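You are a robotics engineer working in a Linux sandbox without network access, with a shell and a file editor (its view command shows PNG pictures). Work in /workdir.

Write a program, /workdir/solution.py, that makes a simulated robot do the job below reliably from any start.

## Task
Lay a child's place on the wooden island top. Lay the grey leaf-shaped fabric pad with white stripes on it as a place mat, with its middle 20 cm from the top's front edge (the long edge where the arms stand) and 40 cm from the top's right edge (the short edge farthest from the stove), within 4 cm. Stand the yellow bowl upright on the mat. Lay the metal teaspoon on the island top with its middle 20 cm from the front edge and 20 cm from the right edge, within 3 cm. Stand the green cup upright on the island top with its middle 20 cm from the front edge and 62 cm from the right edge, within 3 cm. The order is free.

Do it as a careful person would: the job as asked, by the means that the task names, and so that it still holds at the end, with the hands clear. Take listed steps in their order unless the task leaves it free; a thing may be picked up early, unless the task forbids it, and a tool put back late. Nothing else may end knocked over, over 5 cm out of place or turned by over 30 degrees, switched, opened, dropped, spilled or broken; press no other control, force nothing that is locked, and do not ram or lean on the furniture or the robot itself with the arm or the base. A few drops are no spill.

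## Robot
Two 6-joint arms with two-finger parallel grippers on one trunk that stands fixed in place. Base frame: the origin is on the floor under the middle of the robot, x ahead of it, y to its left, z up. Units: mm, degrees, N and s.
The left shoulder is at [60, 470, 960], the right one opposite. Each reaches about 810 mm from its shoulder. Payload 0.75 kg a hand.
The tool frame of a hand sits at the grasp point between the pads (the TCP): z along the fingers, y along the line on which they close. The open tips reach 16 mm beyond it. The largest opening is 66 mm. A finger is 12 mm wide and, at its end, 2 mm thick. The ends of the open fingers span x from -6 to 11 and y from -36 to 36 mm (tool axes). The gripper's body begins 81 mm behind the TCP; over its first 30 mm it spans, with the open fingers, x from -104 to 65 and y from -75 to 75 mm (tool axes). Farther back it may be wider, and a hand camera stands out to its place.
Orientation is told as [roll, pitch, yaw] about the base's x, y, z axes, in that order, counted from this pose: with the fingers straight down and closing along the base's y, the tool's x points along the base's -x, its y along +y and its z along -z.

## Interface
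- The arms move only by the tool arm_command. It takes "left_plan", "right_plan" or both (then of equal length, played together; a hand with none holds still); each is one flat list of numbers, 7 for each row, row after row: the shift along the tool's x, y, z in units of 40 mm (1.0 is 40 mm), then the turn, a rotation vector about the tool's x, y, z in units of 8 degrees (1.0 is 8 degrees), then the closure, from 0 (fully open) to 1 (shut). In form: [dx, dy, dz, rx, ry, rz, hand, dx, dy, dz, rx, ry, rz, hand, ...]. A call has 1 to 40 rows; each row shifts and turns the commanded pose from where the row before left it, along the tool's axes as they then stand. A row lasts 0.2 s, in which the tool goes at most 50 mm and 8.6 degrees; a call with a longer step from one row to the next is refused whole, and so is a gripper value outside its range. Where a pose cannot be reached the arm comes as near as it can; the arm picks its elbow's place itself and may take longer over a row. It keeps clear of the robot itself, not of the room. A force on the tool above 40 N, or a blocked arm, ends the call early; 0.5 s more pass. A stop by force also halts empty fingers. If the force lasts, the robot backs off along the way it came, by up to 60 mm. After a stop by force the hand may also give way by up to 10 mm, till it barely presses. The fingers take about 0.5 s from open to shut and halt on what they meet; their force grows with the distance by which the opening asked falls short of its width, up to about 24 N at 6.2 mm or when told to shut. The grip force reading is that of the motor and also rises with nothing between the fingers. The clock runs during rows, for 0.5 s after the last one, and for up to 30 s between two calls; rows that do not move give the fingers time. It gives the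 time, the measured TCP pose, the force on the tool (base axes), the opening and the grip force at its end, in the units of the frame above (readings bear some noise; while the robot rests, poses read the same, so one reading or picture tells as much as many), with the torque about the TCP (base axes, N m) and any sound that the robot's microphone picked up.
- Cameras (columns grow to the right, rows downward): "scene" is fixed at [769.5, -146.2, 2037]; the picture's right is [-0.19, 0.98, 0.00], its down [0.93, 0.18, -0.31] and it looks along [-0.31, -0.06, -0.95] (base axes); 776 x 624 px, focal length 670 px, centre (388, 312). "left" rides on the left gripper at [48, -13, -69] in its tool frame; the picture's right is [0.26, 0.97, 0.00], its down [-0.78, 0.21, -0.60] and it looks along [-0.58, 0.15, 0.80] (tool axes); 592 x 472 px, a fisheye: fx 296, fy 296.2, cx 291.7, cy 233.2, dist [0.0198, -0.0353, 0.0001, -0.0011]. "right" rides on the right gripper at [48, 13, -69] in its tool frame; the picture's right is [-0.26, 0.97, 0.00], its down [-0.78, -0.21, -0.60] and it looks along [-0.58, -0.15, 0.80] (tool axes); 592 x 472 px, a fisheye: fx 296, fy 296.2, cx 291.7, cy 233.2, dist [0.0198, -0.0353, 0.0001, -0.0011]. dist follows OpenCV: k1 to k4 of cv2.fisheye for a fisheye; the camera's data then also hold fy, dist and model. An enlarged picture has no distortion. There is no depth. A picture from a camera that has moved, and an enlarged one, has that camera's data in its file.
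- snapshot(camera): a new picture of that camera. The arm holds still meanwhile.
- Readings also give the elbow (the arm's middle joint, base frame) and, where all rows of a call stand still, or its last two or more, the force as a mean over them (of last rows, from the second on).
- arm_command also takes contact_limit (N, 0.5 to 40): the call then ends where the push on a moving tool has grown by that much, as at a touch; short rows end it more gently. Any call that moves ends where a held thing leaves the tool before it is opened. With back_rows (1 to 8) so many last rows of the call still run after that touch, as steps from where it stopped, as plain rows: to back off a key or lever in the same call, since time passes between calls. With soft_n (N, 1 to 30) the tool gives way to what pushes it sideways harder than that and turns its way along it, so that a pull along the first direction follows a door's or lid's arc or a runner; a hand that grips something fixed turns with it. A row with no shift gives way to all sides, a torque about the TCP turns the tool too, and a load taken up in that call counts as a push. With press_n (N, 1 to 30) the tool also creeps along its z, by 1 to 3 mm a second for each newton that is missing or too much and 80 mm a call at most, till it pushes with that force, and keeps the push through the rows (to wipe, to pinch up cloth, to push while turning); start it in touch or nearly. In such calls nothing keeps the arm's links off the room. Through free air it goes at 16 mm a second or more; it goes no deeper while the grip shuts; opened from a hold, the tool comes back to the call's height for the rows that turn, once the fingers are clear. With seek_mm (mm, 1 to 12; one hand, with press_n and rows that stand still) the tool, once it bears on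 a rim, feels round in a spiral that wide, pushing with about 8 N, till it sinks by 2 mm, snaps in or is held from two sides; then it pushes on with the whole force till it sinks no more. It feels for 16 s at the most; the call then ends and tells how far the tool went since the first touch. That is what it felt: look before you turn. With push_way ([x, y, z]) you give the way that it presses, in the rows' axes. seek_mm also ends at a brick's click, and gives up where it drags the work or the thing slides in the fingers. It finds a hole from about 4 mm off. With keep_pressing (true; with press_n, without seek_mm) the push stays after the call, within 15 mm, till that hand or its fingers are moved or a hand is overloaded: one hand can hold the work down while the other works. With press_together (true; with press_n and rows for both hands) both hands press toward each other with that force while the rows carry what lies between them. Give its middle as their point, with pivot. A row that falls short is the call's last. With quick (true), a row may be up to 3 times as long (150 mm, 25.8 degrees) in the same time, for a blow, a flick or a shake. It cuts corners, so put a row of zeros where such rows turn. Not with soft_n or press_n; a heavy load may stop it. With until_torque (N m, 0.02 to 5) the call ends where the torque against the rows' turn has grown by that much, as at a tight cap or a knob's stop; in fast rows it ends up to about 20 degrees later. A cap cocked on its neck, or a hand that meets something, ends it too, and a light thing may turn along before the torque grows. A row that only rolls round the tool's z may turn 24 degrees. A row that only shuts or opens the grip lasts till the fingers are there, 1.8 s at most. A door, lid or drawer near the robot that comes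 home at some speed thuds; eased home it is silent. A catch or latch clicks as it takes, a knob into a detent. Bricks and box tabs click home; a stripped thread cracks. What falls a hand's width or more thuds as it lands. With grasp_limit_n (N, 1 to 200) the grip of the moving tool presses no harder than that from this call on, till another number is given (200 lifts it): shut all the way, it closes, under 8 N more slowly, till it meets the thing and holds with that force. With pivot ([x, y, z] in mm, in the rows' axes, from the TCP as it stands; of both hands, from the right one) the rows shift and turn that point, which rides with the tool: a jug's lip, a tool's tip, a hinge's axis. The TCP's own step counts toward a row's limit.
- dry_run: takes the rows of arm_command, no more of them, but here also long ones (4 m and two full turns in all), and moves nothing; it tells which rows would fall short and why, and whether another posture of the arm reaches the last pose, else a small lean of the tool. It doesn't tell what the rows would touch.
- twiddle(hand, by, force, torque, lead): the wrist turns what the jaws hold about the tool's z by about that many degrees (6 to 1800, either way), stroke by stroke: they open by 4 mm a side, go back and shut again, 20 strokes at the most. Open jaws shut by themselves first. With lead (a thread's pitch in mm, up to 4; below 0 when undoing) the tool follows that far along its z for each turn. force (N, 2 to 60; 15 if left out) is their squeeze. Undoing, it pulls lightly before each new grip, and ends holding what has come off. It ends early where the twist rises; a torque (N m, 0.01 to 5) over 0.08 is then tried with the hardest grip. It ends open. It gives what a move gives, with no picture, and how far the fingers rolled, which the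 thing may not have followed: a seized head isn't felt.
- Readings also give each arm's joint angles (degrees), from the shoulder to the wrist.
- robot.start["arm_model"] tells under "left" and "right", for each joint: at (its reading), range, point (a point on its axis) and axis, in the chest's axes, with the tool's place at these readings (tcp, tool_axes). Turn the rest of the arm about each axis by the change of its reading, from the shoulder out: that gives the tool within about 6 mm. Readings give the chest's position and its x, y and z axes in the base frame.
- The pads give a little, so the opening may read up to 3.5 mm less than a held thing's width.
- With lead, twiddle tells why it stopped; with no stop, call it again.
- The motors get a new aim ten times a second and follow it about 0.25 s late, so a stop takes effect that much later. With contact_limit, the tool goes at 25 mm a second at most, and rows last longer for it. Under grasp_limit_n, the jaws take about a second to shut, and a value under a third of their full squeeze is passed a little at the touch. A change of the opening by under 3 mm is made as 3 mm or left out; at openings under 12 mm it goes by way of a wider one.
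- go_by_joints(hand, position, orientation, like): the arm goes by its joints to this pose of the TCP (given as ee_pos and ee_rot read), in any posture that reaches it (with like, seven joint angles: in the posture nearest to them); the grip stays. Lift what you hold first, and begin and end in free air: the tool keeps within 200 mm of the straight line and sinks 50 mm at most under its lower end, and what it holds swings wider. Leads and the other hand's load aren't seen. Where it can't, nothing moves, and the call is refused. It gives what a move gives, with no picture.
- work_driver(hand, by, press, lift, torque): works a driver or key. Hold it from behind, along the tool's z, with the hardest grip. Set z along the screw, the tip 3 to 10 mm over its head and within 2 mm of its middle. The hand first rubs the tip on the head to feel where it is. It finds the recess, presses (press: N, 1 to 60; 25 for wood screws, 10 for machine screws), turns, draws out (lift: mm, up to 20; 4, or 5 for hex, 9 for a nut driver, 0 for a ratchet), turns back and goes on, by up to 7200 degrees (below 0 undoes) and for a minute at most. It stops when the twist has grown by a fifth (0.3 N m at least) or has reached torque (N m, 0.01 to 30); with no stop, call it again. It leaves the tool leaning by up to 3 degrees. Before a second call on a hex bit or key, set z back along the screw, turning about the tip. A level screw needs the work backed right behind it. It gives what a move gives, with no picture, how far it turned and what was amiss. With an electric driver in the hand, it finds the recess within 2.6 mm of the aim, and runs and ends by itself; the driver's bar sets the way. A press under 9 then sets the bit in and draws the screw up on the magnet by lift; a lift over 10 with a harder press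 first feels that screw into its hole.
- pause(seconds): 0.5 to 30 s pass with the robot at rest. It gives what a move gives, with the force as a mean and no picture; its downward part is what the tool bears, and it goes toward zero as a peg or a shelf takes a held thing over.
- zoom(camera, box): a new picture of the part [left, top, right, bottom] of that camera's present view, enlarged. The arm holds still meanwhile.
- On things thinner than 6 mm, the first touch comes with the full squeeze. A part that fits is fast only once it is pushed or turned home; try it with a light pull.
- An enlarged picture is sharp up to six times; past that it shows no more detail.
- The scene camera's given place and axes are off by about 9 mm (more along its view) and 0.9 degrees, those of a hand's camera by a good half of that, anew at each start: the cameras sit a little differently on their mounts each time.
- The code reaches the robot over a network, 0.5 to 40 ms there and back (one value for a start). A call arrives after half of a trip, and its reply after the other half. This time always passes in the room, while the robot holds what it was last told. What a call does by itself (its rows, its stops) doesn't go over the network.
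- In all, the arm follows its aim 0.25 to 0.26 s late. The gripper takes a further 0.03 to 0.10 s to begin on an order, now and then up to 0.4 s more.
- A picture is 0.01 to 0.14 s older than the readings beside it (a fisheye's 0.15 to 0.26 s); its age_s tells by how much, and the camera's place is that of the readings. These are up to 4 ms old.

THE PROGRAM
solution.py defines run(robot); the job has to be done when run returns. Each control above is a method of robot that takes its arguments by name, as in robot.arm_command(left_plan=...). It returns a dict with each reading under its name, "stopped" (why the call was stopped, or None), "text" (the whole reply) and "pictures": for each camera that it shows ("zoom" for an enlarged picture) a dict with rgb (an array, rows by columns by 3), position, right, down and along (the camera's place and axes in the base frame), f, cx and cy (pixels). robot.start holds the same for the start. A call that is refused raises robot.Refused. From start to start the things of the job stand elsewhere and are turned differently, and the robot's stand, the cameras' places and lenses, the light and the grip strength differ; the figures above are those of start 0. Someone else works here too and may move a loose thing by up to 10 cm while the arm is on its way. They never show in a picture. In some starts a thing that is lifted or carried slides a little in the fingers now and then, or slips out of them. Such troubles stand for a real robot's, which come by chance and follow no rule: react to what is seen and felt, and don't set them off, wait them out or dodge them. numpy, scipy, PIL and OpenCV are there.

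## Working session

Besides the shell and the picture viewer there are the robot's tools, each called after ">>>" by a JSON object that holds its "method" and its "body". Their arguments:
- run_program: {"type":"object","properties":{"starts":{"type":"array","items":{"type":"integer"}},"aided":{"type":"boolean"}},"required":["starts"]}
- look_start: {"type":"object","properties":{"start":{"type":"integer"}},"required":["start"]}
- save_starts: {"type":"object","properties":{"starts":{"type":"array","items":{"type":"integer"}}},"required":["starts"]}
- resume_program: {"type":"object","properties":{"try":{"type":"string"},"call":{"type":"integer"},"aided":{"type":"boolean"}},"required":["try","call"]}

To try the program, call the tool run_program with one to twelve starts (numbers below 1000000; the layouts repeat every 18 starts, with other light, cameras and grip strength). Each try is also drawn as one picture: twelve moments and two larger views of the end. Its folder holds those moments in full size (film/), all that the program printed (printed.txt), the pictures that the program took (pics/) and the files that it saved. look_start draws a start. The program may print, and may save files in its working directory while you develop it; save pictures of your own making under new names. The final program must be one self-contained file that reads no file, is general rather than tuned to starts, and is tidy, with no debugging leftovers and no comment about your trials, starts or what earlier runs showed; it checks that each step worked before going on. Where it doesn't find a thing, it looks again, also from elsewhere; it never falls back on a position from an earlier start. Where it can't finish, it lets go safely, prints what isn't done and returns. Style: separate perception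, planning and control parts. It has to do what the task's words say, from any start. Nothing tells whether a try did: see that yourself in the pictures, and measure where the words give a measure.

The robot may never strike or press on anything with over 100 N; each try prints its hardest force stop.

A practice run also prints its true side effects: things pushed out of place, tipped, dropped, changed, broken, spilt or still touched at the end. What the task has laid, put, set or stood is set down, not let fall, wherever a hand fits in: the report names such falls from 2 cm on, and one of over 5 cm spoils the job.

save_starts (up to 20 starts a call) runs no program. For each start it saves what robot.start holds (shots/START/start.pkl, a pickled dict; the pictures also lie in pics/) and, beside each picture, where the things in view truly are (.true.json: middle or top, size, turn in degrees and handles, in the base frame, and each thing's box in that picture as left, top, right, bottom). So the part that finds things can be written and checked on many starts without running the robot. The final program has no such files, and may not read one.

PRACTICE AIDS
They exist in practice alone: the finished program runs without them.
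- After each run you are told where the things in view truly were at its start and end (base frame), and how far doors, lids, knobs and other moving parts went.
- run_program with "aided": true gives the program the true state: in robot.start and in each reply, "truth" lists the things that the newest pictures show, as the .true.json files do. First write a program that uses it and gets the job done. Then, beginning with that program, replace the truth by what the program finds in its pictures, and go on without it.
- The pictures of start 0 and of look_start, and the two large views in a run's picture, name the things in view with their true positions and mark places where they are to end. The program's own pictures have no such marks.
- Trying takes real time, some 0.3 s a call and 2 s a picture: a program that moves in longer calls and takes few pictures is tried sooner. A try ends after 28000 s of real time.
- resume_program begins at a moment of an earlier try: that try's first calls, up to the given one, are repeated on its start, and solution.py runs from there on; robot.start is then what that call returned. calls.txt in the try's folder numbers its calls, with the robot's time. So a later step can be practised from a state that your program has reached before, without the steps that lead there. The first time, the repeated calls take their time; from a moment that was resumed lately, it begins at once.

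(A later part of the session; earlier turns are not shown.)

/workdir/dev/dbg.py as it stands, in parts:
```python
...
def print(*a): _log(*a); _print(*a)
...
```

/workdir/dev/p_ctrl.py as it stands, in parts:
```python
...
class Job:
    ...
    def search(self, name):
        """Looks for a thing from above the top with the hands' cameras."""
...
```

```bash
cd /workdir && cat > dev/t_grip.py <<'E'
import sys,re
for d in sys.argv[1:]:
    L=open(d+'/log.txt').read()
    for part in L.split('MOVE ')[1:]:
        if part.startswith('spoon') and 'grip<take' in part:
            z=re.search(r'z\[([^\]]*)\]',part)[1].split()[-1]
            g=re.search(r'grip<take n1 \[([^\]]*)\] .* g(\S+)',part)
            t=re.findall(r'teaspoon\[([^\]]*)\]t(\S+?)y(\S+)',part)
            w=re.findall(r'(?:grip<take|transport|touch_down<let_go) .* w(\S+) g',part)
            print(d[5:],z,g[1],'g'+g[2],t[-2],'->',t[-1],' '.join(w),'LOST' if 'left the tool' in part or 'slipped' in part else 'test' if 'TEST' in part else '')
E
python3 dev/t_grip.py runs/01[1234]_*
```

```text
011_start10 -10. 295.4, -259.1, 921.8 g30.9 ('301,-265,912', '0', '90') -> ('445,-197,912', '18', '-1') 4.7 4.7 4.7 4.7 4.7 4.7 4.7 4.7 4.7 4.7 4.7 4.7 
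011_start11 -10. 279.7, -369.9, 922.0 g33.1 ('283,-381,912', '0', '90') -> ('445,-280,912', '13', '0') 4.6 4.6 4.6 4.6 4.6 4.6 4.6 4.6 4.6 4.6 4.6 4.6 
011_start12 -10. 339.8, -281.4, 920.9 g27.0 ('336,-277,912', '18', '89') -> ('456,-235,912', '13', '21') 5.0 5.0 5.0 5.0 5.0 5.0 5.0 5.0 5.0 1.8 1.8 1.8 1.8 1.8 
011_start13 -10. 353.3, -306.7, 922.0 g32.3 ('356,-314,912', '0', '90') -> ('427,-302,912', '13', '42') 4.7 4.7 4.7 4.7 4.7 4.7 4.7 0.0 LOST
011_start13 -10. 424.7, -297.0, 922.2 g32.8 ('427,-302,912', '13', '42') -> ('496,-302,912', '13', '-13') 4.7 4.7 4.7 4.7 4.7 4.7 4.7 4.7 4.7 4.7 1.2 1.6 
011_start14 -10. 347.3, -246.5, 921.1 g33.2 ('342,-237,912', '0', '90') -> ('515,-248,912', '0', '0') 5.6 5.6 5.6 5.6 5.6 5.6 5.6 5.6 5.6 5.6 5.6 5.6 
011_start14 -9.7 512.9, -251.4, 923.0 g33.0 ('515,-248,912', '0', '0') -> ('498,-238,912', '13', '1') 5.0 5.0 5.0 5.0 5.0 5.0 5.0 5.0 5.0 5.0 5.0 5.0 5.0 
011_start4 -10. 279.7, -171.2, 922.6 g33.2 ('287,-175,912', '0', '90') -> ('438,-194,912', '13', '-16') 4.6 4.6 4.6 4.6 4.6 4.6 4.6 4.6 4.6 4.6 1.9 1.9 
011_start7 -10. 351.0, -277.0, 920.8 g33.4 ('348,-270,912', '0', '90') -> ('510,-246,912', '5', '-3') 5.4 5.4 5.4 5.4 5.4 5.4 5.4 5.4 5.4 5.4 5.4 5.4 
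011_start9 -10. 287.7, -219.6, 919.6 g20.8 ('282,-218,912', '0', '90') -> ('463,-241,912', '13', '0') 5.3 5.3 5.3 5.3 5.3 5.3 5.3 5.3 5.3 5.3 5.3 5.3 
012_start10 -10. 294.2, -259.3, 921.7 g31.3 ('301,-265,912', '0', '90') -> ('443,-204,912', '13', '-11') 4.7 4.7 4.7 4.7 4.7 4.7 4.7 4.7 4.7 4.7 1.6 1.6 
012_start14 -10. 346.9, -245.8, 921.2 g32.7 ('342,-237,912', '0', '90') -> ('513,-247,912', '5', '0') 5.6 5.6 5.6 5.6 5.6 5.6 5.6 5.6 5.6 5.6 5.6 5.6 
012_start14 -9.7 511.2, -252.0, 923.5 g32.8 ('513,-247,912', '5', '0') -> ('500,-243,912', '18', '1') 5.0 5.0 5.0 5.0 5.0 5.0 5.0 5.0 5.0 5.0 5.0 5.0 5.0 
012_start15 -10. 328.0, -344.6, 921.5 g33.1 ('331,-348,912', '0', '90') -> ('443,-249,912', '13', '-15') 4.5 4.5 4.5 4.5 4.7 4.7 4.6 4.6 4.6 4.6 1.6 1.6 
012_start16 -10. 276.7, -205.5, 922.9 g26.7 ('282,-210,912', '0', '90') -> ('444,-184,912', '13', '-2') 4.8 4.8 4.8 4.8 4.8 4.8 4.8 4.8 4.8 4.8 4.8 4.8 
012_start17 -10. 288.5, -174.6, 920.5 g33.0 ('284,-167,912', '0', '90') -> ('462,-245,912', '5', '-2') 5.6 5.6 5.6 5.6 5.6 5.6 5.6 5.6 5.6 5.6 5.6 5.6 5.6 
012_start7 -10. 378.4, -331.4, 921.1 g32.9 ('377,-326,912', '18', '94') -> ('506,-245,912', '18', '-2') 5.2 5.2 5.0 5.0 5.0 5.0 5.0 5.0 5.0 5.0 5.2 5.2 
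013_start18 -10. 361.7, -288.6, 921.9 g22.9 ('365,-296,912', '0', '90') -> ('381,-301,912', '5', '80') 4.8 4.8 4.8 4.8 4.8 16.6 test
013_start18 -10. 378.4, -292.8, 921.8 g22.3 ('381,-301,912', '5', '80') -> ('494,-286,912', '13', '2') 4.8 4.8 4.8 4.8 4.8 4.8 4.8 4.8 4.8 4.8 4.8 4.8 
013_start22 -10. 279.7, -171.8, 922.9 g33.1 ('287,-175,912', '0', '90') -> ('334,-189,913', '176', '61') 4.6 4.6 4.6 4.6 4.6 16.6 test
013_start22 -10. 323.8, -189.6, 922.8 g32.9 ('334,-189,913', '176', '61') -> ('447,-189,913', '176', '1') 5.2 5.2 5.2 5.2 5.2 5.2 5.2 5.2 5.2 5.2 5.2 5.2 
013_start23 -10. 353.9, -315.8, 921.8 g21.0 ('353,-323,912', '5', '90') -> ('382,-317,912', '18', '74') 5.2 5.2 5.2 5.2 5.2 16.2 test
013_start23 -10. 384.2, -311.7, 921.2 g20.8 ('382,-317,912', '18', '74') -> ('503,-239,912', '18', '3') 4.9 4.9 4.9 4.9 4.9 4.9 4.9 4.9 4.9 4.9 4.9 4.9 
013_start26 -10. 311.3, -312.7, 921.4 g24.4 ('313,-318,912', '0', '90') -> ('356,-279,912', '0', '62') 5.1 5.1 5.1 5.1 5.1 5.1 16.2 test
013_start26 -10. 357.0, -274.2, 921.6 g25.1 ('356,-279,912', '0', '62') -> ('448,-186,912', '0', '2') 5.1 5.1 5.1 5.1 5.1 5.1 5.1 5.1 5.1 5.1 5.1 5.1 
013_start27 -10. 287.5, -221.0, 919.6 g32.9 ('282,-218,912', '0', '90') -> ('412,-243,912', '13', '22') 5.3 5.3 5.3 5.3 5.3 5.3 5.3 5.3 16.3 test
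013_start27 -10. 416.8, -243.9, 920.0 g32.7 ('412,-243,912', '13', '22') -> ('453,-245,912', '5', '-1') 5.0 5.0 5.0 5.0 5.0 5.0 5.0 5.0 5.0 5.0 5.0 5.0 
013_start29 -10. 279.9, -367.6, 922.1 g27.0 ('283,-381,912', '0', '90') -> ('294,-375,912', '13', '84') 4.4 4.4 4.4 4.4 16.5 test
013_start29 -10. 289.7, -362.3, 921.9 g27.2 ('294,-375,912', '13', '84') -> ('442,-286,912', '18', '-3') 4.6 4.6 4.6 4.6 4.6 4.6 4.6 4.6 4.6 4.6 4.4 4.4 
013_start30 -10. 301.2, -216.4, 920.9 g32.9 ('296,-214,912', '0', '90') -> ('409,-235,912', '13', '21') 4.9 4.9 4.9 4.9 4.9 4.9 4.9 4.9 16.0 test
013_start30 -10. 415.6, -238.3, 920.7 g32.6 ('409,-235,912', '13', '21') -> ('451,-240,912', '0', '-1') 4.8 4.8 4.8 4.8 4.8 4.8 4.8 4.8 4.8 4.8 4.8 4.8 
014_start21 -9.7 286.2, -398.9, 921.6 g28.9 ('289,-389,912', '0', '90') -> ('345,-338,912', '13', '55') 5.5 5.5 5.3 5.3 5.3 5.3 0.0 LOST
014_start21 -10. 346.9, -342.9, 921.1 g29.4 ('345,-338,912', '13', '55') -> ('342,-346,912', '0', '59') 5.1 5.1 0.0 LOST
014_start21 -9.7 338.1, -356.0, 921.8 g28.8 ('342,-346,912', '0', '59') -> ('454,-245,912', '3', '1') 5.7 5.7 5.7 5.7 5.7 5.7 5.7 5.7 5.7 5.7 5.7 5.7 
014_start23 -9. 343.0, -277.6, 923.8 g20.9 ('341,-272,912', '0', '90') -> ('508,-246,912', '0', '0') 5.6 5.6 5.6 5.6 5.6 5.6 5.6 5.6 5.6 5.6 5.6 5.6 
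014_start24 -10. 328.8, -393.5, 921.5 g33.0 ('324,-379,912', '0', '90') -> ('469,-257,912', '5', '-2') 5.8 5.8 5.8 5.8 5.8 5.8 5.8 5.8 5.8 5.8 5.8 5.8 5.8 5.8 
014_start24 -10. 474.6, -260.6, 920.6 g33.1 ('469,-257,912', '5', '-2') -> ('455,-249,912', '18', '25') 4.5 4.5 0.0 LOST
014_start28 -9.7 297.7, -254.7, 924.9 g27.1 ('301,-265,912', '0', '90') -> ('436,-185,912', '13', '-10') 4.4 4.4 4.4 4.4 4.4 4.4 4.4 4.4 4.4 4.4 1.5 1.5 1.5 
014_start37 -10. 325.6, -248.8, 922.3 g31.3 ('332,-256,912', '0', '90') -> ('501,-232,912', '0', '179') 4.7 4.7 4.7 4.7 4.7 4.7 4.7 4.7 4.7 4.7 4.7 4.7 
014_start45 -9.7 292.5, -288.7, 920.3 g33.5 ('290,-275,912', '0', '90') -> ('460,-254,912', '5', '-2') 5.7 5.7 5.7 5.7 5.7 5.7 5.7 5.7 5.5 5.5 5.5 5.5 
014_start45 -10. 464.9, -256.6, 919.9 g33.2 ('460,-254,912', '5', '-2') -> ('449,-238,912', '13', '1') 4.4 4.4 4.4 4.4 4.4 4.4 4.4 4.4 4.4 4.4 4.4 4.4 4.4 
014_start5 -9. 343.6, -280.6, 923.5 g22.7 ('341,-272,912', '0', '90') -> ('510,-244,912', '0', '1') 5.6 5.6 5.6 5.6 5.6 5.6 5.6 5.5 5.5 5.5 5.5 5.5 
014_start52 -9. 325.6, -287.0, 926.7 g32.7 ('327,-290,912', '18', '88') -> ('447,-176,912', '0', '-1') 4.8 4.8 4.8 4.8 4.8 4.8 4.8 4.8 4.8 4.8 4.8 4.8 4.8 
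```

```bash
cd /workdir/dev; wc -l p_*.py dbg.py; cat p_head.py p_view.py p_island.py
```

```text
  374 p_ctrl.py
  108 p_flat.py
   51 p_hand.py
  129 p_head.py
   90 p_island.py
  357 p_plan.py
  109 p_round.py
  107 p_survey.py
   91 p_view.py
   75 dbg.py
 1491 total
"""Lays a child's place on the island top: mat, bowl, teaspoon and cup.

The program works in rounds. With both arms parked, the scene camera finds the island's edges
and the things on it; the planner picks the next move that is within reach and clear of
everything else; one arm carries it out, guided by its own camera and by touch. A move that goes
wrong is given up safely and planned afresh from the next picture.

Units are mm and degrees, in the robot's base frame unless a name or comment says otherwise.
"""
import copy
import itertools
from collections import Counter
from dataclasses import dataclass, replace

import cv2
import numpy as np
from scipy import ndimage
from scipy.optimize import least_squares
from scipy.spatial.transform import Rotation

# Goals as (distance from the front edge, distance from the right edge). The bowl's is the mat's middle.
GOALS = {"mat": (200.0, 400.0), "spoon": (200.0, 200.0), "cup": (200.0, 620.0)}
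# The mat's tolerance is a centimetre short of the task's, as its hanging loop makes its middle that uncertain.
TOLERANCES = {"mat": 30.0, "bowl": 50.0, "cup": 30.0, "spoon": 30.0}

TOP_Z, TOP_DEPTH, TOP_LENGTH = 905.0, 520.0, 1150.0
MAT_RADIUS, MAT_BULGE, MAT_HEIGHT, MAT_LOOP_REACH = 108.0, 7.0, 18.0, 142.0
SPOON_LENGTH, SPOON_HEIGHT = 140.0, 11.0
CLUTTER_HEIGHT = 150.0

FULL_OPENING, TIP_LENGTH = 66.0, 16.0
FINGER_OUTLINE = np.array([(7.3, 29.6, -15.0), (8.5, 0.3, 16.0), (-0.9, 0.0, 16.0), (-8.4, 0.0, -30.0)])
TOOL_DOWN = np.diag([-1.0, 1.0, -1.0])
X_AXIS, Y_AXIS, UP = np.eye(3)


# ======================================================================== Geometry

def turn(axis, degrees):
    return Rotation.from_rotvec(degrees * axis, degrees=True).as_matrix()


def leaning(lean):
    """The rotation by two small angles about x and y."""
    return Rotation.from_rotvec([lean[0], lean[1], 0.0], degrees=True).as_matrix()


def heading(degrees):
    return np.stack([np.cos(np.radians(degrees)), np.sin(np.radians(degrees))], -1)


def bearing(vector):
    return float(np.degrees(np.arctan2(vector[1], vector[0])))


def wrap(degrees):
    return (degrees + 180.0) % 360.0 - 180.0


def length(vectors):
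    return np.linalg.norm(vectors, axis=-1)


def at_height(xy, z):
    xy = np.asarray(xy, float)
    return np.concatenate([xy, np.broadcast_to(np.asarray(z, float), xy.shape[:-1])[..., None]], -1)


@dataclass(frozen=True)
class Frame:
    """A level frame: its origin and its turn."""
    origin: np.ndarray
    yaw: float = 0.0

    def to_base(self, xy):
        return self.origin + np.asarray(xy, float) @ heading(self.yaw + np.array([0.0, 90.0]))

    def from_base(self, xy):
        return (np.asarray(xy, float) - self.origin) @ heading(self.yaw + np.array([0.0, 90.0])).T


@dataclass(frozen=True)
class Pose:
    """A tool's place; the columns of axes are its x, y and z."""
    position: np.ndarray
    axes: np.ndarray

    def shifted(self, shift):
        return Pose(self.position + shift, self.axes)

    def backed_off(self, distance):
        return self.shifted(-distance * self.axes[:, 2])

    def swung(self, centre, degrees):
        """The pose turned about an upright line through centre."""
        rotation = turn(UP, degrees)
        return Pose(centre + rotation @ (self.position - centre), rotation @ self.axes)

    def rotation_to(self, other):
        """The rotation vector, in this pose's axes, that turns it into the other."""
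        return Rotation.from_matrix(self.axes.T @ other.axes).as_rotvec(degrees=True)

    def toward(self, other, share):
        rotation = Rotation.from_rotvec(share * self.rotation_to(other), degrees=True).as_matrix()
        return Pose(self.position + share * (other.position - self.position), self.axes @ rotation)


# ======================================================================== Perception

def disc(radius):
    return cv2.getStructuringElement(cv2.MORPH_ELLIPSE, (2 * radius + 1,) * 2)


def grown(mask, radius):
    return cv2.dilate(mask.astype(np.uint8), disc(radius)).astype(bool)


@dataclass(frozen=True)
class Sighting:
    """Where a thing was seen: the middle of its underside, its turn and lean, and how well it fitted (0 to 1)."""
    foot: np.ndarray
    yaw: float = 0.0
    lean: tuple = (0.0, 0.0)
    support: float = 0.0

    @property
    def xy(self):
        return self.foot[:2]


class View:
    """A picture with its camera's geometry (pinhole or fisheye)."""

    def __init__(self, picture):
        self.rgb = np.asarray(picture["rgb"], np.float32)
        self.origin = np.array(picture["position"], float)
        u, _, vt = np.linalg.svd(np.array([picture[k] for k in ("right", "down", "along")], float))
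        self.axes = u @ vt
        self.focal = np.array([picture["f"], picture.get("fy", picture["f"])], float)
        self.centre = np.array([picture["cx"], picture["cy"]], float)
        self.dist = np.array(picture["dist"], float) if picture.get("model") == "fisheye" else None
        self.hidden = ~self.shows(self.pixels())

    @property
    def by_hand(self):
        """Only the hands' cameras are fisheyes."""
        return self.dist is not None

    def pixels(self):
        height, width = self.rgb.shape[:2]
        return np.stack(np.meshgrid(np.arange(width), np.arange(height)), -1).astype(float)

    def corrected(self, rotation, shift):
        """The same picture from a camera that is turned and shifted in the base frame."""
        other = copy.copy(self)
        other.axes = self.axes @ rotation.T
        other.origin = self.origin + shift
        return other

    def hiding(self, mask):
        """The same picture with more pixels that are not to be trusted."""
        other = copy.copy(self)
        other.hidden = self.hidden | mask
        return other

    def _bend(self, angle):
        return angle * np.polyval([*self.dist[::-1], 1.0], angle * angle)

    def project(self, points):
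        q = (np.asarray(points, float) - self.origin) @ self.axes.T
        if self.dist is None:
            return q[..., :2] / np.maximum(q[..., 2:], 1e-3) * self.focal + self.centre
        off_axis = np.maximum(np.hypot(q[..., 0], q[..., 1]), 1e-9)
        angle = np.minimum(np.arctan2(off_axis, q[..., 2]), 1.4)
        return q[..., :2] * (self._bend(angle) / off_axis)[..., None] * self.focal + self.centre

    def rays(self, pixels):
        q = (np.asarray(pixels, float) - self.centre) / self.focal
        off_axis = np.maximum(np.hypot(q[..., 0], q[..., 1]), 1e-9)
        if self.dist is None:
            angle = np.arctan(off_axis)
        else:
            angles = np.linspace(0.0, 1.4, 200)
            angle = np.interp(off_axis, self._bend(angles), angles)
        return at_height(q * (np.sin(angle) / off_axis)[..., None], np.cos(angle)) @ self.axes

    def on_plane(self, pixels, z):
        rays = self.rays(pixels)
        return (self.origin + rays * ((z - self.origin[2]) / np.minimum(rays[..., 2:], -1e-3)))[..., :2]

    def shows(self, pixels):
        height, width = self.rgb.shape[:2]
        inside = np.all((pixels > 2) & (pixels < (width - 3, height - 3)), -1)
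        if self.dist is not None:
            inside &= length((pixels - self.centre) / self.focal) < 1.0
        return inside

    def sample(self, pixels, image=None):
        """Values of the picture (or of an image of its size) at a 2-D array of pixels."""
        pixels = np.clip(pixels, -1e4, 1e4).astype(np.float32)
        return cv2.remap(self.rgb if image is None else image, pixels, None, cv2.INTER_LINEAR,
                         borderMode=cv2.BORDER_REPLICATE)


class PlanView:
    """A picture redrawn as seen from straight above, on a level plane at height z."""

    def __init__(self, view, frame, x_range, y_range, z, cell):
        self.frame, self.corner, self.cell = frame, (x_range[0], y_range[0]), cell
        grid = np.stack(np.meshgrid(np.arange(*x_range, cell), np.arange(*y_range, cell), indexing="ij"), -1)
        self.xy = frame.to_base(grid)
        pixels = view.project(at_height(self.xy, z))
        self.valid = view.shows(pixels) & (view.sample(pixels, view.hidden.astype(np.float32)) == 0)
        self.rgb = view.sample(pixels)

    def sample(self, image, xy):
        """Values of an image of the plan's size at points of the base frame."""
        cells = (self.frame.from_base(xy) - self.corner) / self.cell
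        return ndimage.map_coordinates(image.astype(np.float32), np.moveaxis(cells, -1, 0), order=1)


def contrast(rgb, axis):
    """How much the colour changes along an axis, relative to its brightness."""
    smooth = np.log(ndimage.gaussian_filter1d(rgb, 1.0, axis=1 - axis) + 25.0)
    return length(np.gradient(smooth, axis=axis))


def rough_island(view):
    """The top's front right corner and turn, to a few millimetres."""
    best = (-1.0, 0.0, 0.0)
    for yaw in np.arange(-12.0, 12.1, 1.0):
        plan = PlanView(view, Frame(np.zeros(2), yaw), (120, 1020), (-350, 350), TOP_Z, 3.0)
        lines = (np.minimum(contrast(plan.rgb, 0), 0.15) * plan.valid).sum(1) / (plan.valid.sum(1) + 30)
        gap = int(TOP_DEPTH / plan.cell)
        pairs = lines[:-gap] * ndimage.maximum_filter1d(lines, 11)[gap:]
        best = max(best, (pairs.max(), yaw, 120 + plan.cell * pairs.argmax()))
    _, yaw, front = best
    frame = Frame(np.zeros(2), yaw)
    plan = PlanView(view, frame, (front + 25, front + TOP_DEPTH - 25), (-900, 600), TOP_Z, 2.0)
    across = ndimage.maximum_filter1d(contrast(plan.rgb, 1), 5, axis=1)
    seen = plan.valid.sum(0)
    broken = (((across > 0.035) & plan.valid).sum(0) > 0.85 * seen) | (seen < 25)
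    runs, count = ndimage.label(~broken)
    if not count:
        return None
    longest = np.flatnonzero(runs == np.bincount(runs[runs > 0]).argmax())
    return Frame(frame.to_base([front, -900 + plan.cell * (longest[0] - 3)]), yaw)


def edge_pixels(view, frame, start, end, reach):
    """Pixels of the first clear colour step met when crossing a line on the top from left to right."""
    line = np.linspace(start, end, 350)
    outward = heading(bearing(line[-1] - line[0]) - 90.0)
    offsets = np.arange(-reach, reach + 0.1, 1.0)
    pixels = view.project(at_height(frame.to_base(line[:, None] + offsets[:, None] * outward), TOP_Z))
    strength = contrast(ndimage.uniform_filter1d(view.sample(pixels), 5, axis=0), 1)[::5]
    pixels = pixels[::5]
    beyond = np.arange(len(offsets)) - (strength > 0.11).argmax(1)[:, None]
    found = pixels[np.arange(len(pixels)), (strength * (beyond >= 0) * (beyond < 6)).argmax(1)]
    return found[view.shows(pixels).all(1) & (strength.max(1) > 0.11)]


@dataclass(frozen=True)
class Island:
    """The top's frame (x from the front edge, y from the right edge) and the scene camera's correction."""
    frame: Frame
    rotation: np.ndarray
    shift: np.ndarray

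    def correct(self, scene_view):
        return scene_view.corrected(self.rotation, self.shift)

    def nudged(self, xy):
        """The island and the scene camera moved together, to agree with what a hand has seen."""
        return Island(Frame(self.frame.origin + xy, self.frame.yaw), self.rotation, self.shift + at_height(xy, 0.0))

    def inside(self, xy):
        """How far points lie inside the top's edges."""
        local = self.frame.from_base(xy)
        return np.minimum(local, (TOP_DEPTH, TOP_LENGTH) - local).min(-1)


def find_island(view):
    """Fits the top's three edges; their known shape also corrects the camera's tilt and height."""
    frame = rough_island(view)
    if frame is None:
        return None

    def unpack(p):
        return Island(Frame(p[:2], p[2]), leaning(p[3:5]), p[5] * UP)

    def misses(p, edges):
        island = unpack(p)
        fixed = island.correct(view)
        return [island.frame.from_base(fixed.on_plane(pixels, TOP_Z))[:, axis] - value
                for pixels, (axis, value) in zip(edges, ((0, 0.0), (0, TOP_DEPTH), (1, 0.0)))]

    def residuals(p, edges):
        return np.concatenate([0.4 * np.concatenate(misses(p, edges)), p[3:] / (0.7, 0.7, 15.0)])

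    lines = (((0, 900), (0, 30)), ((TOP_DEPTH, 30), (TOP_DEPTH, 900)), ((30, 0), (TOP_DEPTH - 30, 0)))
    p = np.array([*frame.origin, frame.yaw, 0.0, 0.0, 0.0])
    for reach, scale in ((28.0, 2.0), (16.0, 1.0), (8.0, 0.5)):
        island = unpack(p)
        fixed = island.correct(view)
        edges = [edge_pixels(fixed, island.frame, start, end, reach) for start, end in lines]
        p = least_squares(residuals, p, args=(edges,), loss="cauchy", f_scale=scale, x_scale=(10, 10, 1, 1, 1, 10)).x
    front, _, right = (np.sum(np.abs(miss) < 2.5) for miss in misses(p, edges))
    return unpack(p) if front >= 20 and right >= 20 else None
```

```bash
cd /workdir/dev; cat p_flat.py p_survey.py
```

```text
def correlate(image, kernel):
    return cv2.filter2D(image.astype(np.float32), -1, kernel.astype(np.float32), borderType=cv2.BORDER_CONSTANT)


def kernel_grid(radius, cell):
    ticks = cell * np.arange(-int(radius / cell), int(radius / cell) + 1)
    return np.meshgrid(ticks, ticks, indexing="ij")


def peak_cell(image):
    return np.unravel_index(image.argmax(), image.shape)


def averaging(mask):
    return mask / mask.sum()


def find_mat(view, frame, x_range, y_range):
    """The striped pad: found by its stripes, measured by its outline, a square with round corners."""
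    plan = PlanView(view, frame, x_range, y_range, TOP_Z + MAT_HEIGHT - 2.0, 2.0)
    valid = plan.valid
    warmth = plan.rgb @ np.float32([1.5, 0.0, -0.8])
    ground = cv2.morphologyEx(plan.rgb, cv2.MORPH_OPEN, disc(4))
    stripes = (np.log((plan.rgb[..., 2] + 10.0) / (ground[..., 2] + 10.0)) > 0.35) & valid
    stripes &= plan.rgb[..., 2] > 0.6 * plan.rgb[..., 0]
    radius = np.hypot(*kernel_grid(145.0, plan.cell))
    density = correlate(stripes, averaging(radius < 100.0))
    if density.max() < 0.03:
        return None
    densest = length(plan.xy - plan.xy[peak_cell(density)])
    striped = grown(stripes, 9)
    warmth = cv2.morphologyEx(warmth, cv2.MORPH_OPEN, disc(4))
    grey = np.median(warmth[striped & valid & (densest < 90.0)])
    wood = np.percentile(warmth[valid & (densest < 220.0)], 75)
    woodiness = np.clip((warmth - grey) / max(wood - grey, 1.0), 0.0, 1.0)
    votes = valid * (1.0 * (striped & (woodiness < 0.3)) - (woodiness > 0.5))
    scores = correlate(votes, averaging(radius < 100.0) - averaging((radius > 118.0) & (radius < 140.0)))
    centre = plan.xy[peak_cell(scores * (density > 0.4 * density.max()))]

    angles = np.arange(0.0, 360.0, 3.0)
    spokes = centre + np.arange(80.0, 141.0)[:, None] * heading(angles)[:, None]
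    across = plan.sample(woodiness, spokes)
    edge = spokes[np.arange(len(angles)), np.gradient(across, axis=1).argmax(1)]
    clean = (across[:, 0] < 0.3) & (across[:, -1] > 0.5) & (plan.sample(valid, spokes).min(1) > 0.9)
    edge = edge[clean & (plan.sample(striped, edge + 0.1 * (centre - edge)) > 0.5)]
    if len(edge) < 15:
        return None

    def gaps(p):
        spoke = edge - p[:2]
        angle = np.arctan2(spoke[:, 1], spoke[:, 0]) - np.radians(p[2])
        return length(spoke) - MAT_RADIUS - MAT_BULGE * np.cos(4.0 * angle)

    fit = min((least_squares(gaps, [*centre, yaw], loss="cauchy", f_scale=2.0) for yaw in (0.0, 30.0, 60.0)),
              key=lambda result: result.cost)
    return Sighting(at_height(fit.x[:2], TOP_Z), support=np.sum(np.abs(gaps(fit.x)) < 5.0) / len(angles))


def spoon_parts(along, across):
    """Masks of a teaspoon's handle and bowl and of the bare wood beside each, from distances to its middle."""
    handle_gap = np.abs(across) - np.interp(along, (-55.0, 23.0), (4.5, 2.3))
    bowl_gap = 14.0 * (np.hypot((along - 46.5) / 23.0, across / 14.0) - 1.0)
    return ((handle_gap < 0) & (along > -69.0) & (along < 23.0),
            ((handle_gap > 2.0) & (handle_gap < 7.0) & (along > -76.0) & (along < 15.0))
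            | ((handle_gap <= 2.0) & (along > -78.0) & (along < -72.0)),
            bowl_gap < 0,
            (bowl_gap > 2.0) & (bowl_gap < 7.0) & (along > 30.0))


def strangeness(plan):
    """How much each cell of a plan view differs from the wood around it, from 0 to 1."""
    filled = np.where(plan.valid[..., None], plan.rgb, np.median(plan.rgb[plan.valid], 0))
    wood = cv2.medianBlur(filled.astype(np.uint8), 2 * int(35.0 / plan.cell) + 1)
    difference = np.log((filled + 15.0) / (wood + 15.0))
    tint = difference[..., 2] - difference[..., 0]
    return np.minimum(np.hypot(difference.mean(-1), 2.0 * tint) / 0.6, 1.0)


def match_spoon(plan, yaws):
    """The best place of the spoon's shape on a plan view, over the given turns."""
    image = strangeness(plan)
    x, y = kernel_grid(80.0, plan.cell)
    best = Sighting(np.zeros(3))
    for yaw in yaws:
        c, s = heading(yaw - plan.frame.yaw)
        handle, beside, bowl, around = map(averaging, spoon_parts(c * x + s * y, c * y - s * x))
        scores = np.sqrt(np.maximum(correlate(image, handle - beside), 0) * np.maximum(correlate(image, bowl - around), 0))
        cell = peak_cell(scores)
        if scores[cell] > best.support:
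            best = Sighting(at_height(plan.xy[cell], TOP_Z), wrap(yaw), support=float(scores[cell]))
    return best


def find_spoon(view, frame, x_range, y_range, yaws=range(0, 360, 5)):
    """The teaspoon; its yaw points from its handle to its bowl."""
    found = None
    for cell in (2.0, 0.8):
        plan = PlanView(view, frame, x_range, y_range, TOP_Z + SPOON_HEIGHT, cell)
        if plan.valid.sum() < 500:
            return None
        found = match_spoon(plan, yaws)
        if found.support < 0.25:
            return None
        frame, x_range, y_range = Frame(found.xy, found.yaw), (-90.0, 90.0), (-36.0, 36.0)
        yaws = found.yaw + np.arange(-4.0, 4.1, 1.0)
    return found


def surface_points(name, sighting):
    """Points spread over a thing's outside."""
    around = heading(np.arange(0.0, 360.0, 10.0))
    if name in VESSELS:
        local = np.concatenate([at_height(radius * around, height) for height, radius in zip(*VESSELS[name].rings(5))])
    elif name == "mat":
        local = at_height((MAT_RADIUS + MAT_BULGE) * heading(np.arange(0.0, 360.0, 4.0)), MAT_HEIGHT)
    else:
        handle = np.linspace((-SPOON_LENGTH / 2, 0.0), (23.0, 0.0), 10)
        local = at_height(np.concatenate([handle, (46.5, 0.0) + (23.0, 14.0) * around[::3]]), SPOON_HEIGHT)
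    return sighting.foot + local @ turn(UP, sighting.yaw).T


def covered_by(view, things, margin):
    """The pixels that show these things or lie within a margin (mm) of them."""
    mask = np.zeros(view.rgb.shape[:2], np.uint8)
    offsets = at_height(margin * heading(np.arange(0.0, 360.0, 45.0)), 0.0)
    for name, sighting in things.items():
        pixels = view.project((surface_points(name, sighting)[:, None] + offsets).reshape(-1, 3))
        pixels = np.clip(pixels, -3000, 3000).round().astype(np.int32)
        cv2.fillConvexPoly(mask, cv2.convexHull(pixels), 1)
    return mask.astype(bool)


def ground_height(xy, things):
    """The height of what a thing at this place stands on: the mat or the top."""
    on_mat = "mat" in things and length(xy - things["mat"].xy) < MAT_RADIUS
    return TOP_Z + MAT_HEIGHT * on_mat


def over_top(view, island):
    """The pixels that look at the top."""
    return island.inside(view.on_plane(view.pixels(), TOP_Z)) > (8.0 if view.by_hand else 3.0)


def bare_wood(view, island, others, margin):
    """The picture with the other things and all beyond the top hidden."""
    return view.hiding(~over_top(view, island) | covered_by(view, others, margin))


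def find_thing(view, name, island, others, near=None):
    """Looks for a thing on the whole top, or near a place. A hand's camera may be off in tilt and height."""
    area = (island.frame, (-40.0, TOP_DEPTH + 40.0), (-60.0, TOP_LENGTH))
    if near is not None:
        area = (Frame(near), (-220.0, 220.0), (-220.0, 220.0))
    if name == "mat":
        found = find_mat(view, *area)
        return found if found and found.support > 0.2 else None
    if name == "spoon":
        return find_spoon(bare_wood(view, island, others, 30.0 if view.by_hand else 4.0), *area)
    vessel, search = VESSELS[name], over_top(view, island)
    spreads = (6.0, 4.0) if view.by_hand else (0.3, 0.2)
    if near is not None:
        search &= length(view.on_plane(view.pixels(), TOP_Z) - near) < 260.0
        return find_vessel(view, vessel, search, ground_height(near, others), *spreads)
    found = find_vessel(view, vessel, search, TOP_Z, *spreads)
    if found and ground_height(found.xy, others) > TOP_Z:
        return find_vessel(view, vessel, search, TOP_Z + MAT_HEIGHT, *spreads)
    return found


def find_again(view, name, island, others, last):
    """Looks for a thing round its last place; for the spoon first just there, as edges and shadows can resemble it."""
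    if name == "spoon":
        area = (Frame(last.xy, last.yaw), (-125.0, 125.0), (-65.0, 65.0))
        found = find_spoon(bare_wood(view, island, others, 4.0), *area, last.yaw + np.arange(-20.0, 21.0, 5.0))
        if found and found.support > 0.4:
            return found
    return find_thing(view, name, island, others, last.xy)


def find_clutter(view, island, things):
    """Points on the outlines of all else that stands on the top."""
    known = covered_by(view, things, 12.0)
    plan = PlanView(view.hiding(known), island.frame, (14.0, TOP_DEPTH - 14.0), (14.0, TOP_LENGTH - 14.0), TOP_Z, 2.0)
    edges = (np.hypot(contrast(plan.rgb, 0), contrast(plan.rgb, 1)) > 0.14) & ~grown(~plan.valid, 2)
    if "mat" in things:
        edges &= length(plan.xy - things["mat"].xy) > MAT_LOOP_REACH + 8.0
    labels, _ = ndimage.label(grown(edges, 2))
    edges &= np.bincount(labels.ravel(), edges.ravel())[labels] > 25
    return np.unique(np.round(plan.xy[edges] / 10.0), axis=0) * 10.0


@dataclass(frozen=True)
class Layout:
    """What is known of the island top: the job's things by name, and the outlines of everything else."""
    island: Island
    things: dict
    clutter: np.ndarray

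    def others(self, name):
        return {other: sighting for other, sighting in self.things.items() if other != name}

    def nudged(self, xy):
        things = {name: replace(seen, foot=seen.foot + at_height(xy, 0.0)) for name, seen in self.things.items()}
        return Layout(self.island.nudged(xy), things, self.clutter + xy)


def survey(scene_view, island):
    view, things = island.correct(scene_view), {}
    for name in TOLERANCES:
        found = find_thing(view, name, island, things)
        if found:
            things[name] = found
    return Layout(island, things, find_clutter(view, island, things))
```

```bash
cd /workdir/dev; cat p_ctrl.py
```

```text
# ======================================================================== Control

PRESS_FORCE, PRESSED_GIVE = 3.0, 10.0


class Setback(Exception):
    """A move can't go on as planned."""


class Arm:
    """One arm. Its joints are soft, so it keeps the commanded pose (aim) apart from the measured one (pose)."""

    def __init__(self, robot, side):
        self.robot, self.side = robot, side
        self.kinematics = Kinematics(robot.start, side)
        self.closure = 0.0
        self.camera_shift = None
        self.parked = None
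        self._read(robot.start)
        self.aim = self.pose
        self._calibrate(View(robot.start["pictures"][side]))

    def _read(self, reply):
        rotation = Rotation.from_euler("xyz", reply[f"{self.side}_ee_rot"], degrees=True).as_matrix()
        self.pose = Pose(np.array(reply[f"{self.side}_ee_pos"], float), rotation @ TOOL_DOWN)
        self.opening = reply[f"{self.side}_gripper_width"]

    def _calibrate(self, view):
        if self.camera_shift is None and self.opening > FULL_OPENING - 2.0:
            self.camera_shift = find_camera_shift(view, self.pose, self.opening)

    def _send(self, rows, press=False):
        """Runs rows, if asked with a light, steady push straight down."""
        options = {f"{self.side}_plan": [float(value) for row in rows for value in (*row, self.closure)]}
        if press:
            options.update(press_n=PRESS_FORCE, push_way=[float(value) for value in -self.aim.axes[2]])
        try:
            reply = self.robot.arm_command(**options)
        except self.robot.Refused as refusal:
            raise Setback(f"the {self.side} arm refused a move ({refusal})") from refusal
        self._read(reply)
        if reply["stopped"]:
            self.aim = self.pose
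            raise Setback(f"the {self.side} arm stopped ({reply['stopped']})")

    @property
    def height(self):
        return self.pose.position[2]

    @property
    def holds(self):
        return self.closure == 1.0 and self.opening > 0.6

    def follow(self, waypoints, step, rest=2, press=False):
        """Commands the aim through waypoints at up to step mm a row, gently at both ends."""
        poses = [self.aim, *waypoints]
        efforts = [max(length(b.position - a.position) / step, length(a.rotation_to(b)) / min(0.4 * step, 7.0), 1e-6)
                   for a, b in zip(poses, poses[1:])]
        marks = np.concatenate([[0.0], np.cumsum(efforts)])
        count = int(np.ceil(marks[-1])) + 2 * (marks[-1] > 1.5)
        pace = np.minimum(np.minimum(np.arange(count), np.arange(count)[::-1]) + 1.0, 3.0)
        rows, here = [], self.aim
        for index in np.interp(marks[-1] * np.cumsum(pace) / pace.sum(), marks, np.arange(len(poses))):
            k = min(int(index), len(poses) - 2)
            there = poses[k].toward(poses[k + 1], index - k)
            rows.append([*(here.axes.T @ (there.position - here.position) / 40.0), *(here.rotation_to(there) / 8.0)])
            here = there
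        rows += [[0.0] * 6] * rest
        for first in range(0, len(rows), 40):
            self._send(rows[first:first + 40], press)
        self.aim = poses[-1]
        if press:
            self.aim = Pose(at_height(self.aim.position[:2], self.height - PRESSED_GIVE), self.aim.axes)

    def nudge(self, shift, step=8.0):
        self.follow([self.aim.shifted(shift)], step)

    def steer(self, position, step=8.0):
        """Moves by what the measured TCP lacks, which makes up for the joints' give."""
        self.nudge(position - self.pose.position, step)

    def touch_down(self, lowest):
        """Creeps down till something bears the hand, unless it gets lower than it should. Tells if something does."""
        self.follow([self.aim], 1.0, rest=6, press=True)
        while self.height > lowest:
            before = self.height
            self.follow([self.aim], 1.0, rest=4, press=True)
            if before - self.height < 1.0:
                return True
        return False

    def grip(self, opening):
        self.closure = 1.0 - opening / FULL_OPENING
        self._send([[0.0] * 6])
        self._send([[0.0] * 6])

    def look(self):
        """A picture from the hand's camera, placed by the fingers it shows and with those hidden."""
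        view = View(self.robot.snapshot(camera=self.side)["pictures"][self.side])
        self._calibrate(view)
        if self.camera_shift is not None:
            view = view.corrected(np.eye(3), self.pose.axes @ self.camera_shift)
        return view.hiding(finger_mask(view, self.pose, self.opening))

    def travel(self, pose):
        """Goes to a pose at travelling height, round the shoulder."""
        self.follow(self.kinematics.swing(self.aim, pose), 32.0)

    def rise(self):
        """Draws the fingers back along their length and goes up to travelling height."""
        if self.aim.position[2] < TRAVEL_Z - 20.0:
            low = self.aim.backed_off(LOW_LOOK)
            self.follow([low], 12.0, rest=0)
            self.follow([self.kinematics.overhead(low.backed_off(HIGH_LOOK - LOW_LOOK))], 25.0, rest=0)

    def park(self):
        """Leaves the island. Pressing and stops blur the aim; the first parked pose serves to get it back."""
        for _ in range(3):
            try:
                self.rise()
                self.closure = 0.0
                self.travel(self.kinematics.park())
            except Setback as setback:
                print(f"Trying again to park: {setback}.")
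                continue
            self.parked = self.parked or self.pose
            self.aim = Pose(self.aim.position + self.pose.position - self.parked.position,
                            self.pose.axes @ self.parked.axes.T @ self.aim.axes)
            return
        raise Setback(f"the {self.side} arm can't be parked")


class Load:
    """A thing in the fingers, watched from the moment it is gripped and still stands."""

    def __init__(self, arm, name, foot):
        self.arm, self.name = arm, name
        self.foot_in_hand = arm.pose.axes.T @ (foot - arm.pose.position)
        self.standing = self._hang()
        self.droop = 0.0

    def _hang(self):
        """How far a vessel is seen to reach below its foot's place in the hand, or None."""
        vessel = VESSELS.get(self.name)
        if not vessel:
            return None
        view, foot = self.arm.look(), self.arm.pose.position + self.arm.pose.axes @ self.foot_in_hand
        near = length(view.on_plane(view.pixels(), TOP_Z) - foot[:2]) < 300.0
        seen = find_vessel(view, vessel, near, foot[2], 12.0, 8.0)
        return seen and foot[2] - seen.foot[2] + vessel.foot_radius * np.radians(length(seen.lean))

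    def check(self):
        """Makes sure that the thing is still held, and notes how far it has slid down in the fingers."""
        if not self.arm.holds:
            raise Setback(f"the {self.name} has slipped out")
        hang = self._hang()
        if hang is not None and self.standing is not None:
            self.droop = float(np.clip(hang - self.standing, 0.0, 20.0))


class Job:
    """Surveys the island, carries out the planner's moves and checks what they did."""

    MOST_ROUNDS, MOST_TRIES = 24, 8

    def __init__(self, robot):
        self.robot = robot
        self.arms = {side: Arm(robot, side) for side in ("left", "right")}
        self.layout = None
        self.doubt = None
        self.tries, self.placings, self.in_place = Counter(), Counter(), set()

    # ---- looking

    def survey(self):
        """Brings the layout up to date; what one picture doesn't show is sought in another, then by the hands."""
        for _ in range(3):
            view = View(self.robot.snapshot(camera="scene")["pictures"]["scene"])
            island = self.layout.island if self.layout else find_island(view)
            if island:
                self.layout = survey(view, island)
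                if len(self.layout.things) == len(TOLERANCES):
                    break
        if self.layout:
            for name in TOLERANCES:
                if name not in self.layout.things:
                    self.search(name)
            self.settle_doubt()

    def settle_doubt(self):
        """If a hand saw a thing elsewhere and yet it hasn't moved, the scene camera's places are off by that much."""
        if self.doubt:
            (name, planned, drift), self.doubt = self.doubt, None
            if name in self.layout.things and length(self.layout.things[name].xy - planned.xy) < 6.0 and length(drift) < 60.0:
                self.layout = self.layout.nudged(drift)

    def search(self, name):
        """Looks for a thing from above the top with the hands' cameras."""
        island, things = self.layout.island, self.layout.things
        for side, along in (("left", 720.0), ("left", 520.0), ("right", 340.0), ("right", 140.0)):
            arm, found = self.arms[side], None
            spot = island.frame.to_base((120.0, along))
            for _ in range(2):
                arm.travel(arm.kinematics.overhead(Pose(at_height(spot, TRAVEL_Z), TOOL_DOWN)))
                found = find_thing(arm.look(), name, island, things, spot)
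                if not found:
                    break
                spot = found.xy - (50.0, 0.0)
            arm.park()
            if found:
                ground = TOP_Z if name == "mat" else ground_height(found.xy, things)
                things[name] = Sighting(at_height(found.xy, ground), found.yaw, support=found.support)
                return

    def sight(self, arm, name, slack):
        """The thing as the hand's camera sees it, or None; it has to be within slack of where it is thought to be."""
        layout, planned = self.layout, self.layout.things[name]
        seen = find_again(arm.look(), name, layout.island, layout.others(name), planned)
        if seen and (length(seen.xy - planned.xy) > slack or abs(wrap(seen.yaw - planned.yaw)) > 12.0):
            self.doubt = name, planned, seen.xy - planned.xy
            raise Setback(f"the {name} isn't where it was")
        return seen

    def align(self, arm, move):
        """Shifts the move, and the layout with it, onto the thing as the hand sees it from close by."""
        seen = self.sight(arm, move.name, 22.0) or self.sight(arm, move.name, 22.0)
        if not seen:
            raise Setback(f"the {arm.side} hand doesn't see the {move.name}")
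        hold = move.grasp.position - self.layout.things[move.name].foot
        drift = seen.foot + leaning(seen.lean) @ hold - move.grasp.position
        drift[2] = np.clip(drift[2], -5.0, 5.0)
        self.layout = self.layout.nudged(drift[:2])
        return move.shifted(drift)

    # ---- moving

    def come_near(self, arm, move, slack):
        """Goes over the thing and, if it is still there, comes down close to it."""
        arm.travel(arm.kinematics.overhead(move.grasp.backed_off(HIGH_LOOK)))
        self.sight(arm, move.name, slack)
        arm.follow([move.grasp.backed_off(LOW_LOOK)], 20.0)

    def approach(self, arm, move):
        """Lines the fingers up just over the thing, looking at each stage; returns the move as corrected."""
        self.come_near(arm, move, 32.0)
        move = self.align(arm, move)
        arm.closure = 1.0 - move.opening / FULL_OPENING
        arm.steer(move.grasp.backed_off(LAST_LOOK).position)
        self.sight(arm, move.name, 14.0)
        return move

    def slide_mat(self, arm, move):
        """Presses the open fingertips lightly on the mat and draws it along."""
        self.come_near(arm, move, 45.0)
        self.sight(arm, "mat", 50.0)
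        arm.steer(move.grasp.position + 8.0 * UP)
        if not arm.touch_down(move.grasp.position[2] - 12.0):
            raise Setback("the fingers don't meet the mat")
        end = move.release.position + arm.pose.position - move.grasp.position
        give = arm.aim.position - move.grasp.position
        arm.follow([pose.shifted(give) for pose in move.path], 9.0, press=True)
        for _ in range(3):
            lack = (end - arm.pose.position)[:2]
            if length(lack) > 4.0:
                arm.follow([arm.aim.shifted(at_height(lack, 0.0))], 6.0, press=True)
        arm.nudge(30.0 * UP)

    def take(self, arm, move):
        """Straddles the rim or the spoon's neck and shuts the fingers."""
        near = move.grasp.backed_off(14.0).position
        arm.steer(near)
        if length(near - arm.pose.position) > 12.0:
            raise Setback(f"the {arm.side} hand doesn't get to the {move.name}")
        if move.name == "spoon":
            arm.steer(move.grasp.position + 6.0 * UP)
            if not arm.touch_down(move.grasp.position[2] - 12.0):
                raise Setback("the fingers don't meet the top")
            arm.nudge(4.0 * UP)
        else:
            arm.steer(move.grasp.position)
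        arm.grip(0.0)
        if not arm.holds:
            raise Setback(f"the fingers missed the {move.name}")

    def transport(self, arm, move):
        """Lifts the thing and brings it just over its goal in short legs, keeping watch on its height."""
        taken = arm.pose.position - move.grasp.position
        path = [pose.shifted(taken) for pose in move.path]
        load = Load(arm, move.name, self.layout.things[move.name].foot)
        level, give = path[0].position[2], 5.0
        arm.nudge((level + give - arm.aim.position[2]) * UP, 6.0)
        load.check()
        for first, end in itertools.pairwise((1, 2, 3, 5, 7, 10, len(path))):
            arm.follow([pose.shifted((give + load.droop) * UP) for pose in path[first:end]], 10.0, rest=1)
            give = np.clip(give + 0.8 * (level + load.droop - arm.height), -15.0, 45.0)
            load.check()
        above = move.release.position + taken + (6.0 + load.droop) * UP
        arm.steer(at_height(above[:2], min(above[2], arm.height - 3.0)), 6.0)

    def let_go(self, arm, move):
        """Sets down whatever is held, where it is, and opens the fingers."""
        try:
            if arm.holds:
                arm.touch_down(min(move.grasp.position[2], move.release.position[2]) - MAT_HEIGHT - 12.0)
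                arm.nudge(3.0 * UP)
        finally:
            arm.grip(move.opening)

    def carry(self, arm, move):
        move = self.approach(arm, move)
        try:
            self.take(arm, move)
            self.transport(arm, move)
        finally:
            self.let_go(arm, move)

    def execute(self, move):
        arm = self.arms[move.side]
        self.tries[move.name] += 1
        try:
            if move.name == "mat":
                self.slide_mat(arm, move)
            else:
                self.carry(arm, move)
            self.placings[move.name] += 1
        except Setback as setback:
            print(f"Starting over with the {move.name}: {setback}.")
            if self.tries[move.name] - self.placings[move.name] >= 2:
                arm.kinematics.shunned.append(move.grasp)
        arm.park()

    # ---- the job as a whole

    def pending(self):
        """The things still to be moved. One that was in place, or has been put right twice, may lie a little farther off."""
        def near_enough(name):
            share = 0.65 if name in self.in_place or self.placings[name] >= 2 else 0.5
            return distance_to_goal(self.layout, name) < share * TOLERANCES[name]

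        self.in_place = set(filter(near_enough, TOLERANCES))
        return [name for name in TOLERANCES if name not in self.in_place]

    def run(self):
        for arm in self.arms.values():
            arm.park()
        self.survey()
        kinematics = [arm.kinematics for arm in self.arms.values()]
        for _ in range(self.MOST_ROUNDS if self.layout else 0):
            move = next_move(kinematics, self.layout, [name for name in self.pending() if self.tries[name] < self.MOST_TRIES])
            if not move:
                break
            self.execute(move)
            self.survey()

    def report(self):
        if not self.layout:
            print("Not done: the island's edges weren't found, so nothing was moved.")
            return
        for name, tolerance in TOLERANCES.items():
            distance = distance_to_goal(self.layout, name)
            if np.isinf(distance):
                print(f"Not done: the {name} wasn't seen in its place.")
            else:
                print(f"{'Done' if distance < tolerance else 'Not done'}: the {name} is {distance:.0f} mm from its goal.")


def run(robot):
    job = Job(robot)
    try:
        job.run()
    except Setback as setback:
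        print(f"Giving up: {setback}.")
    job.report()
```

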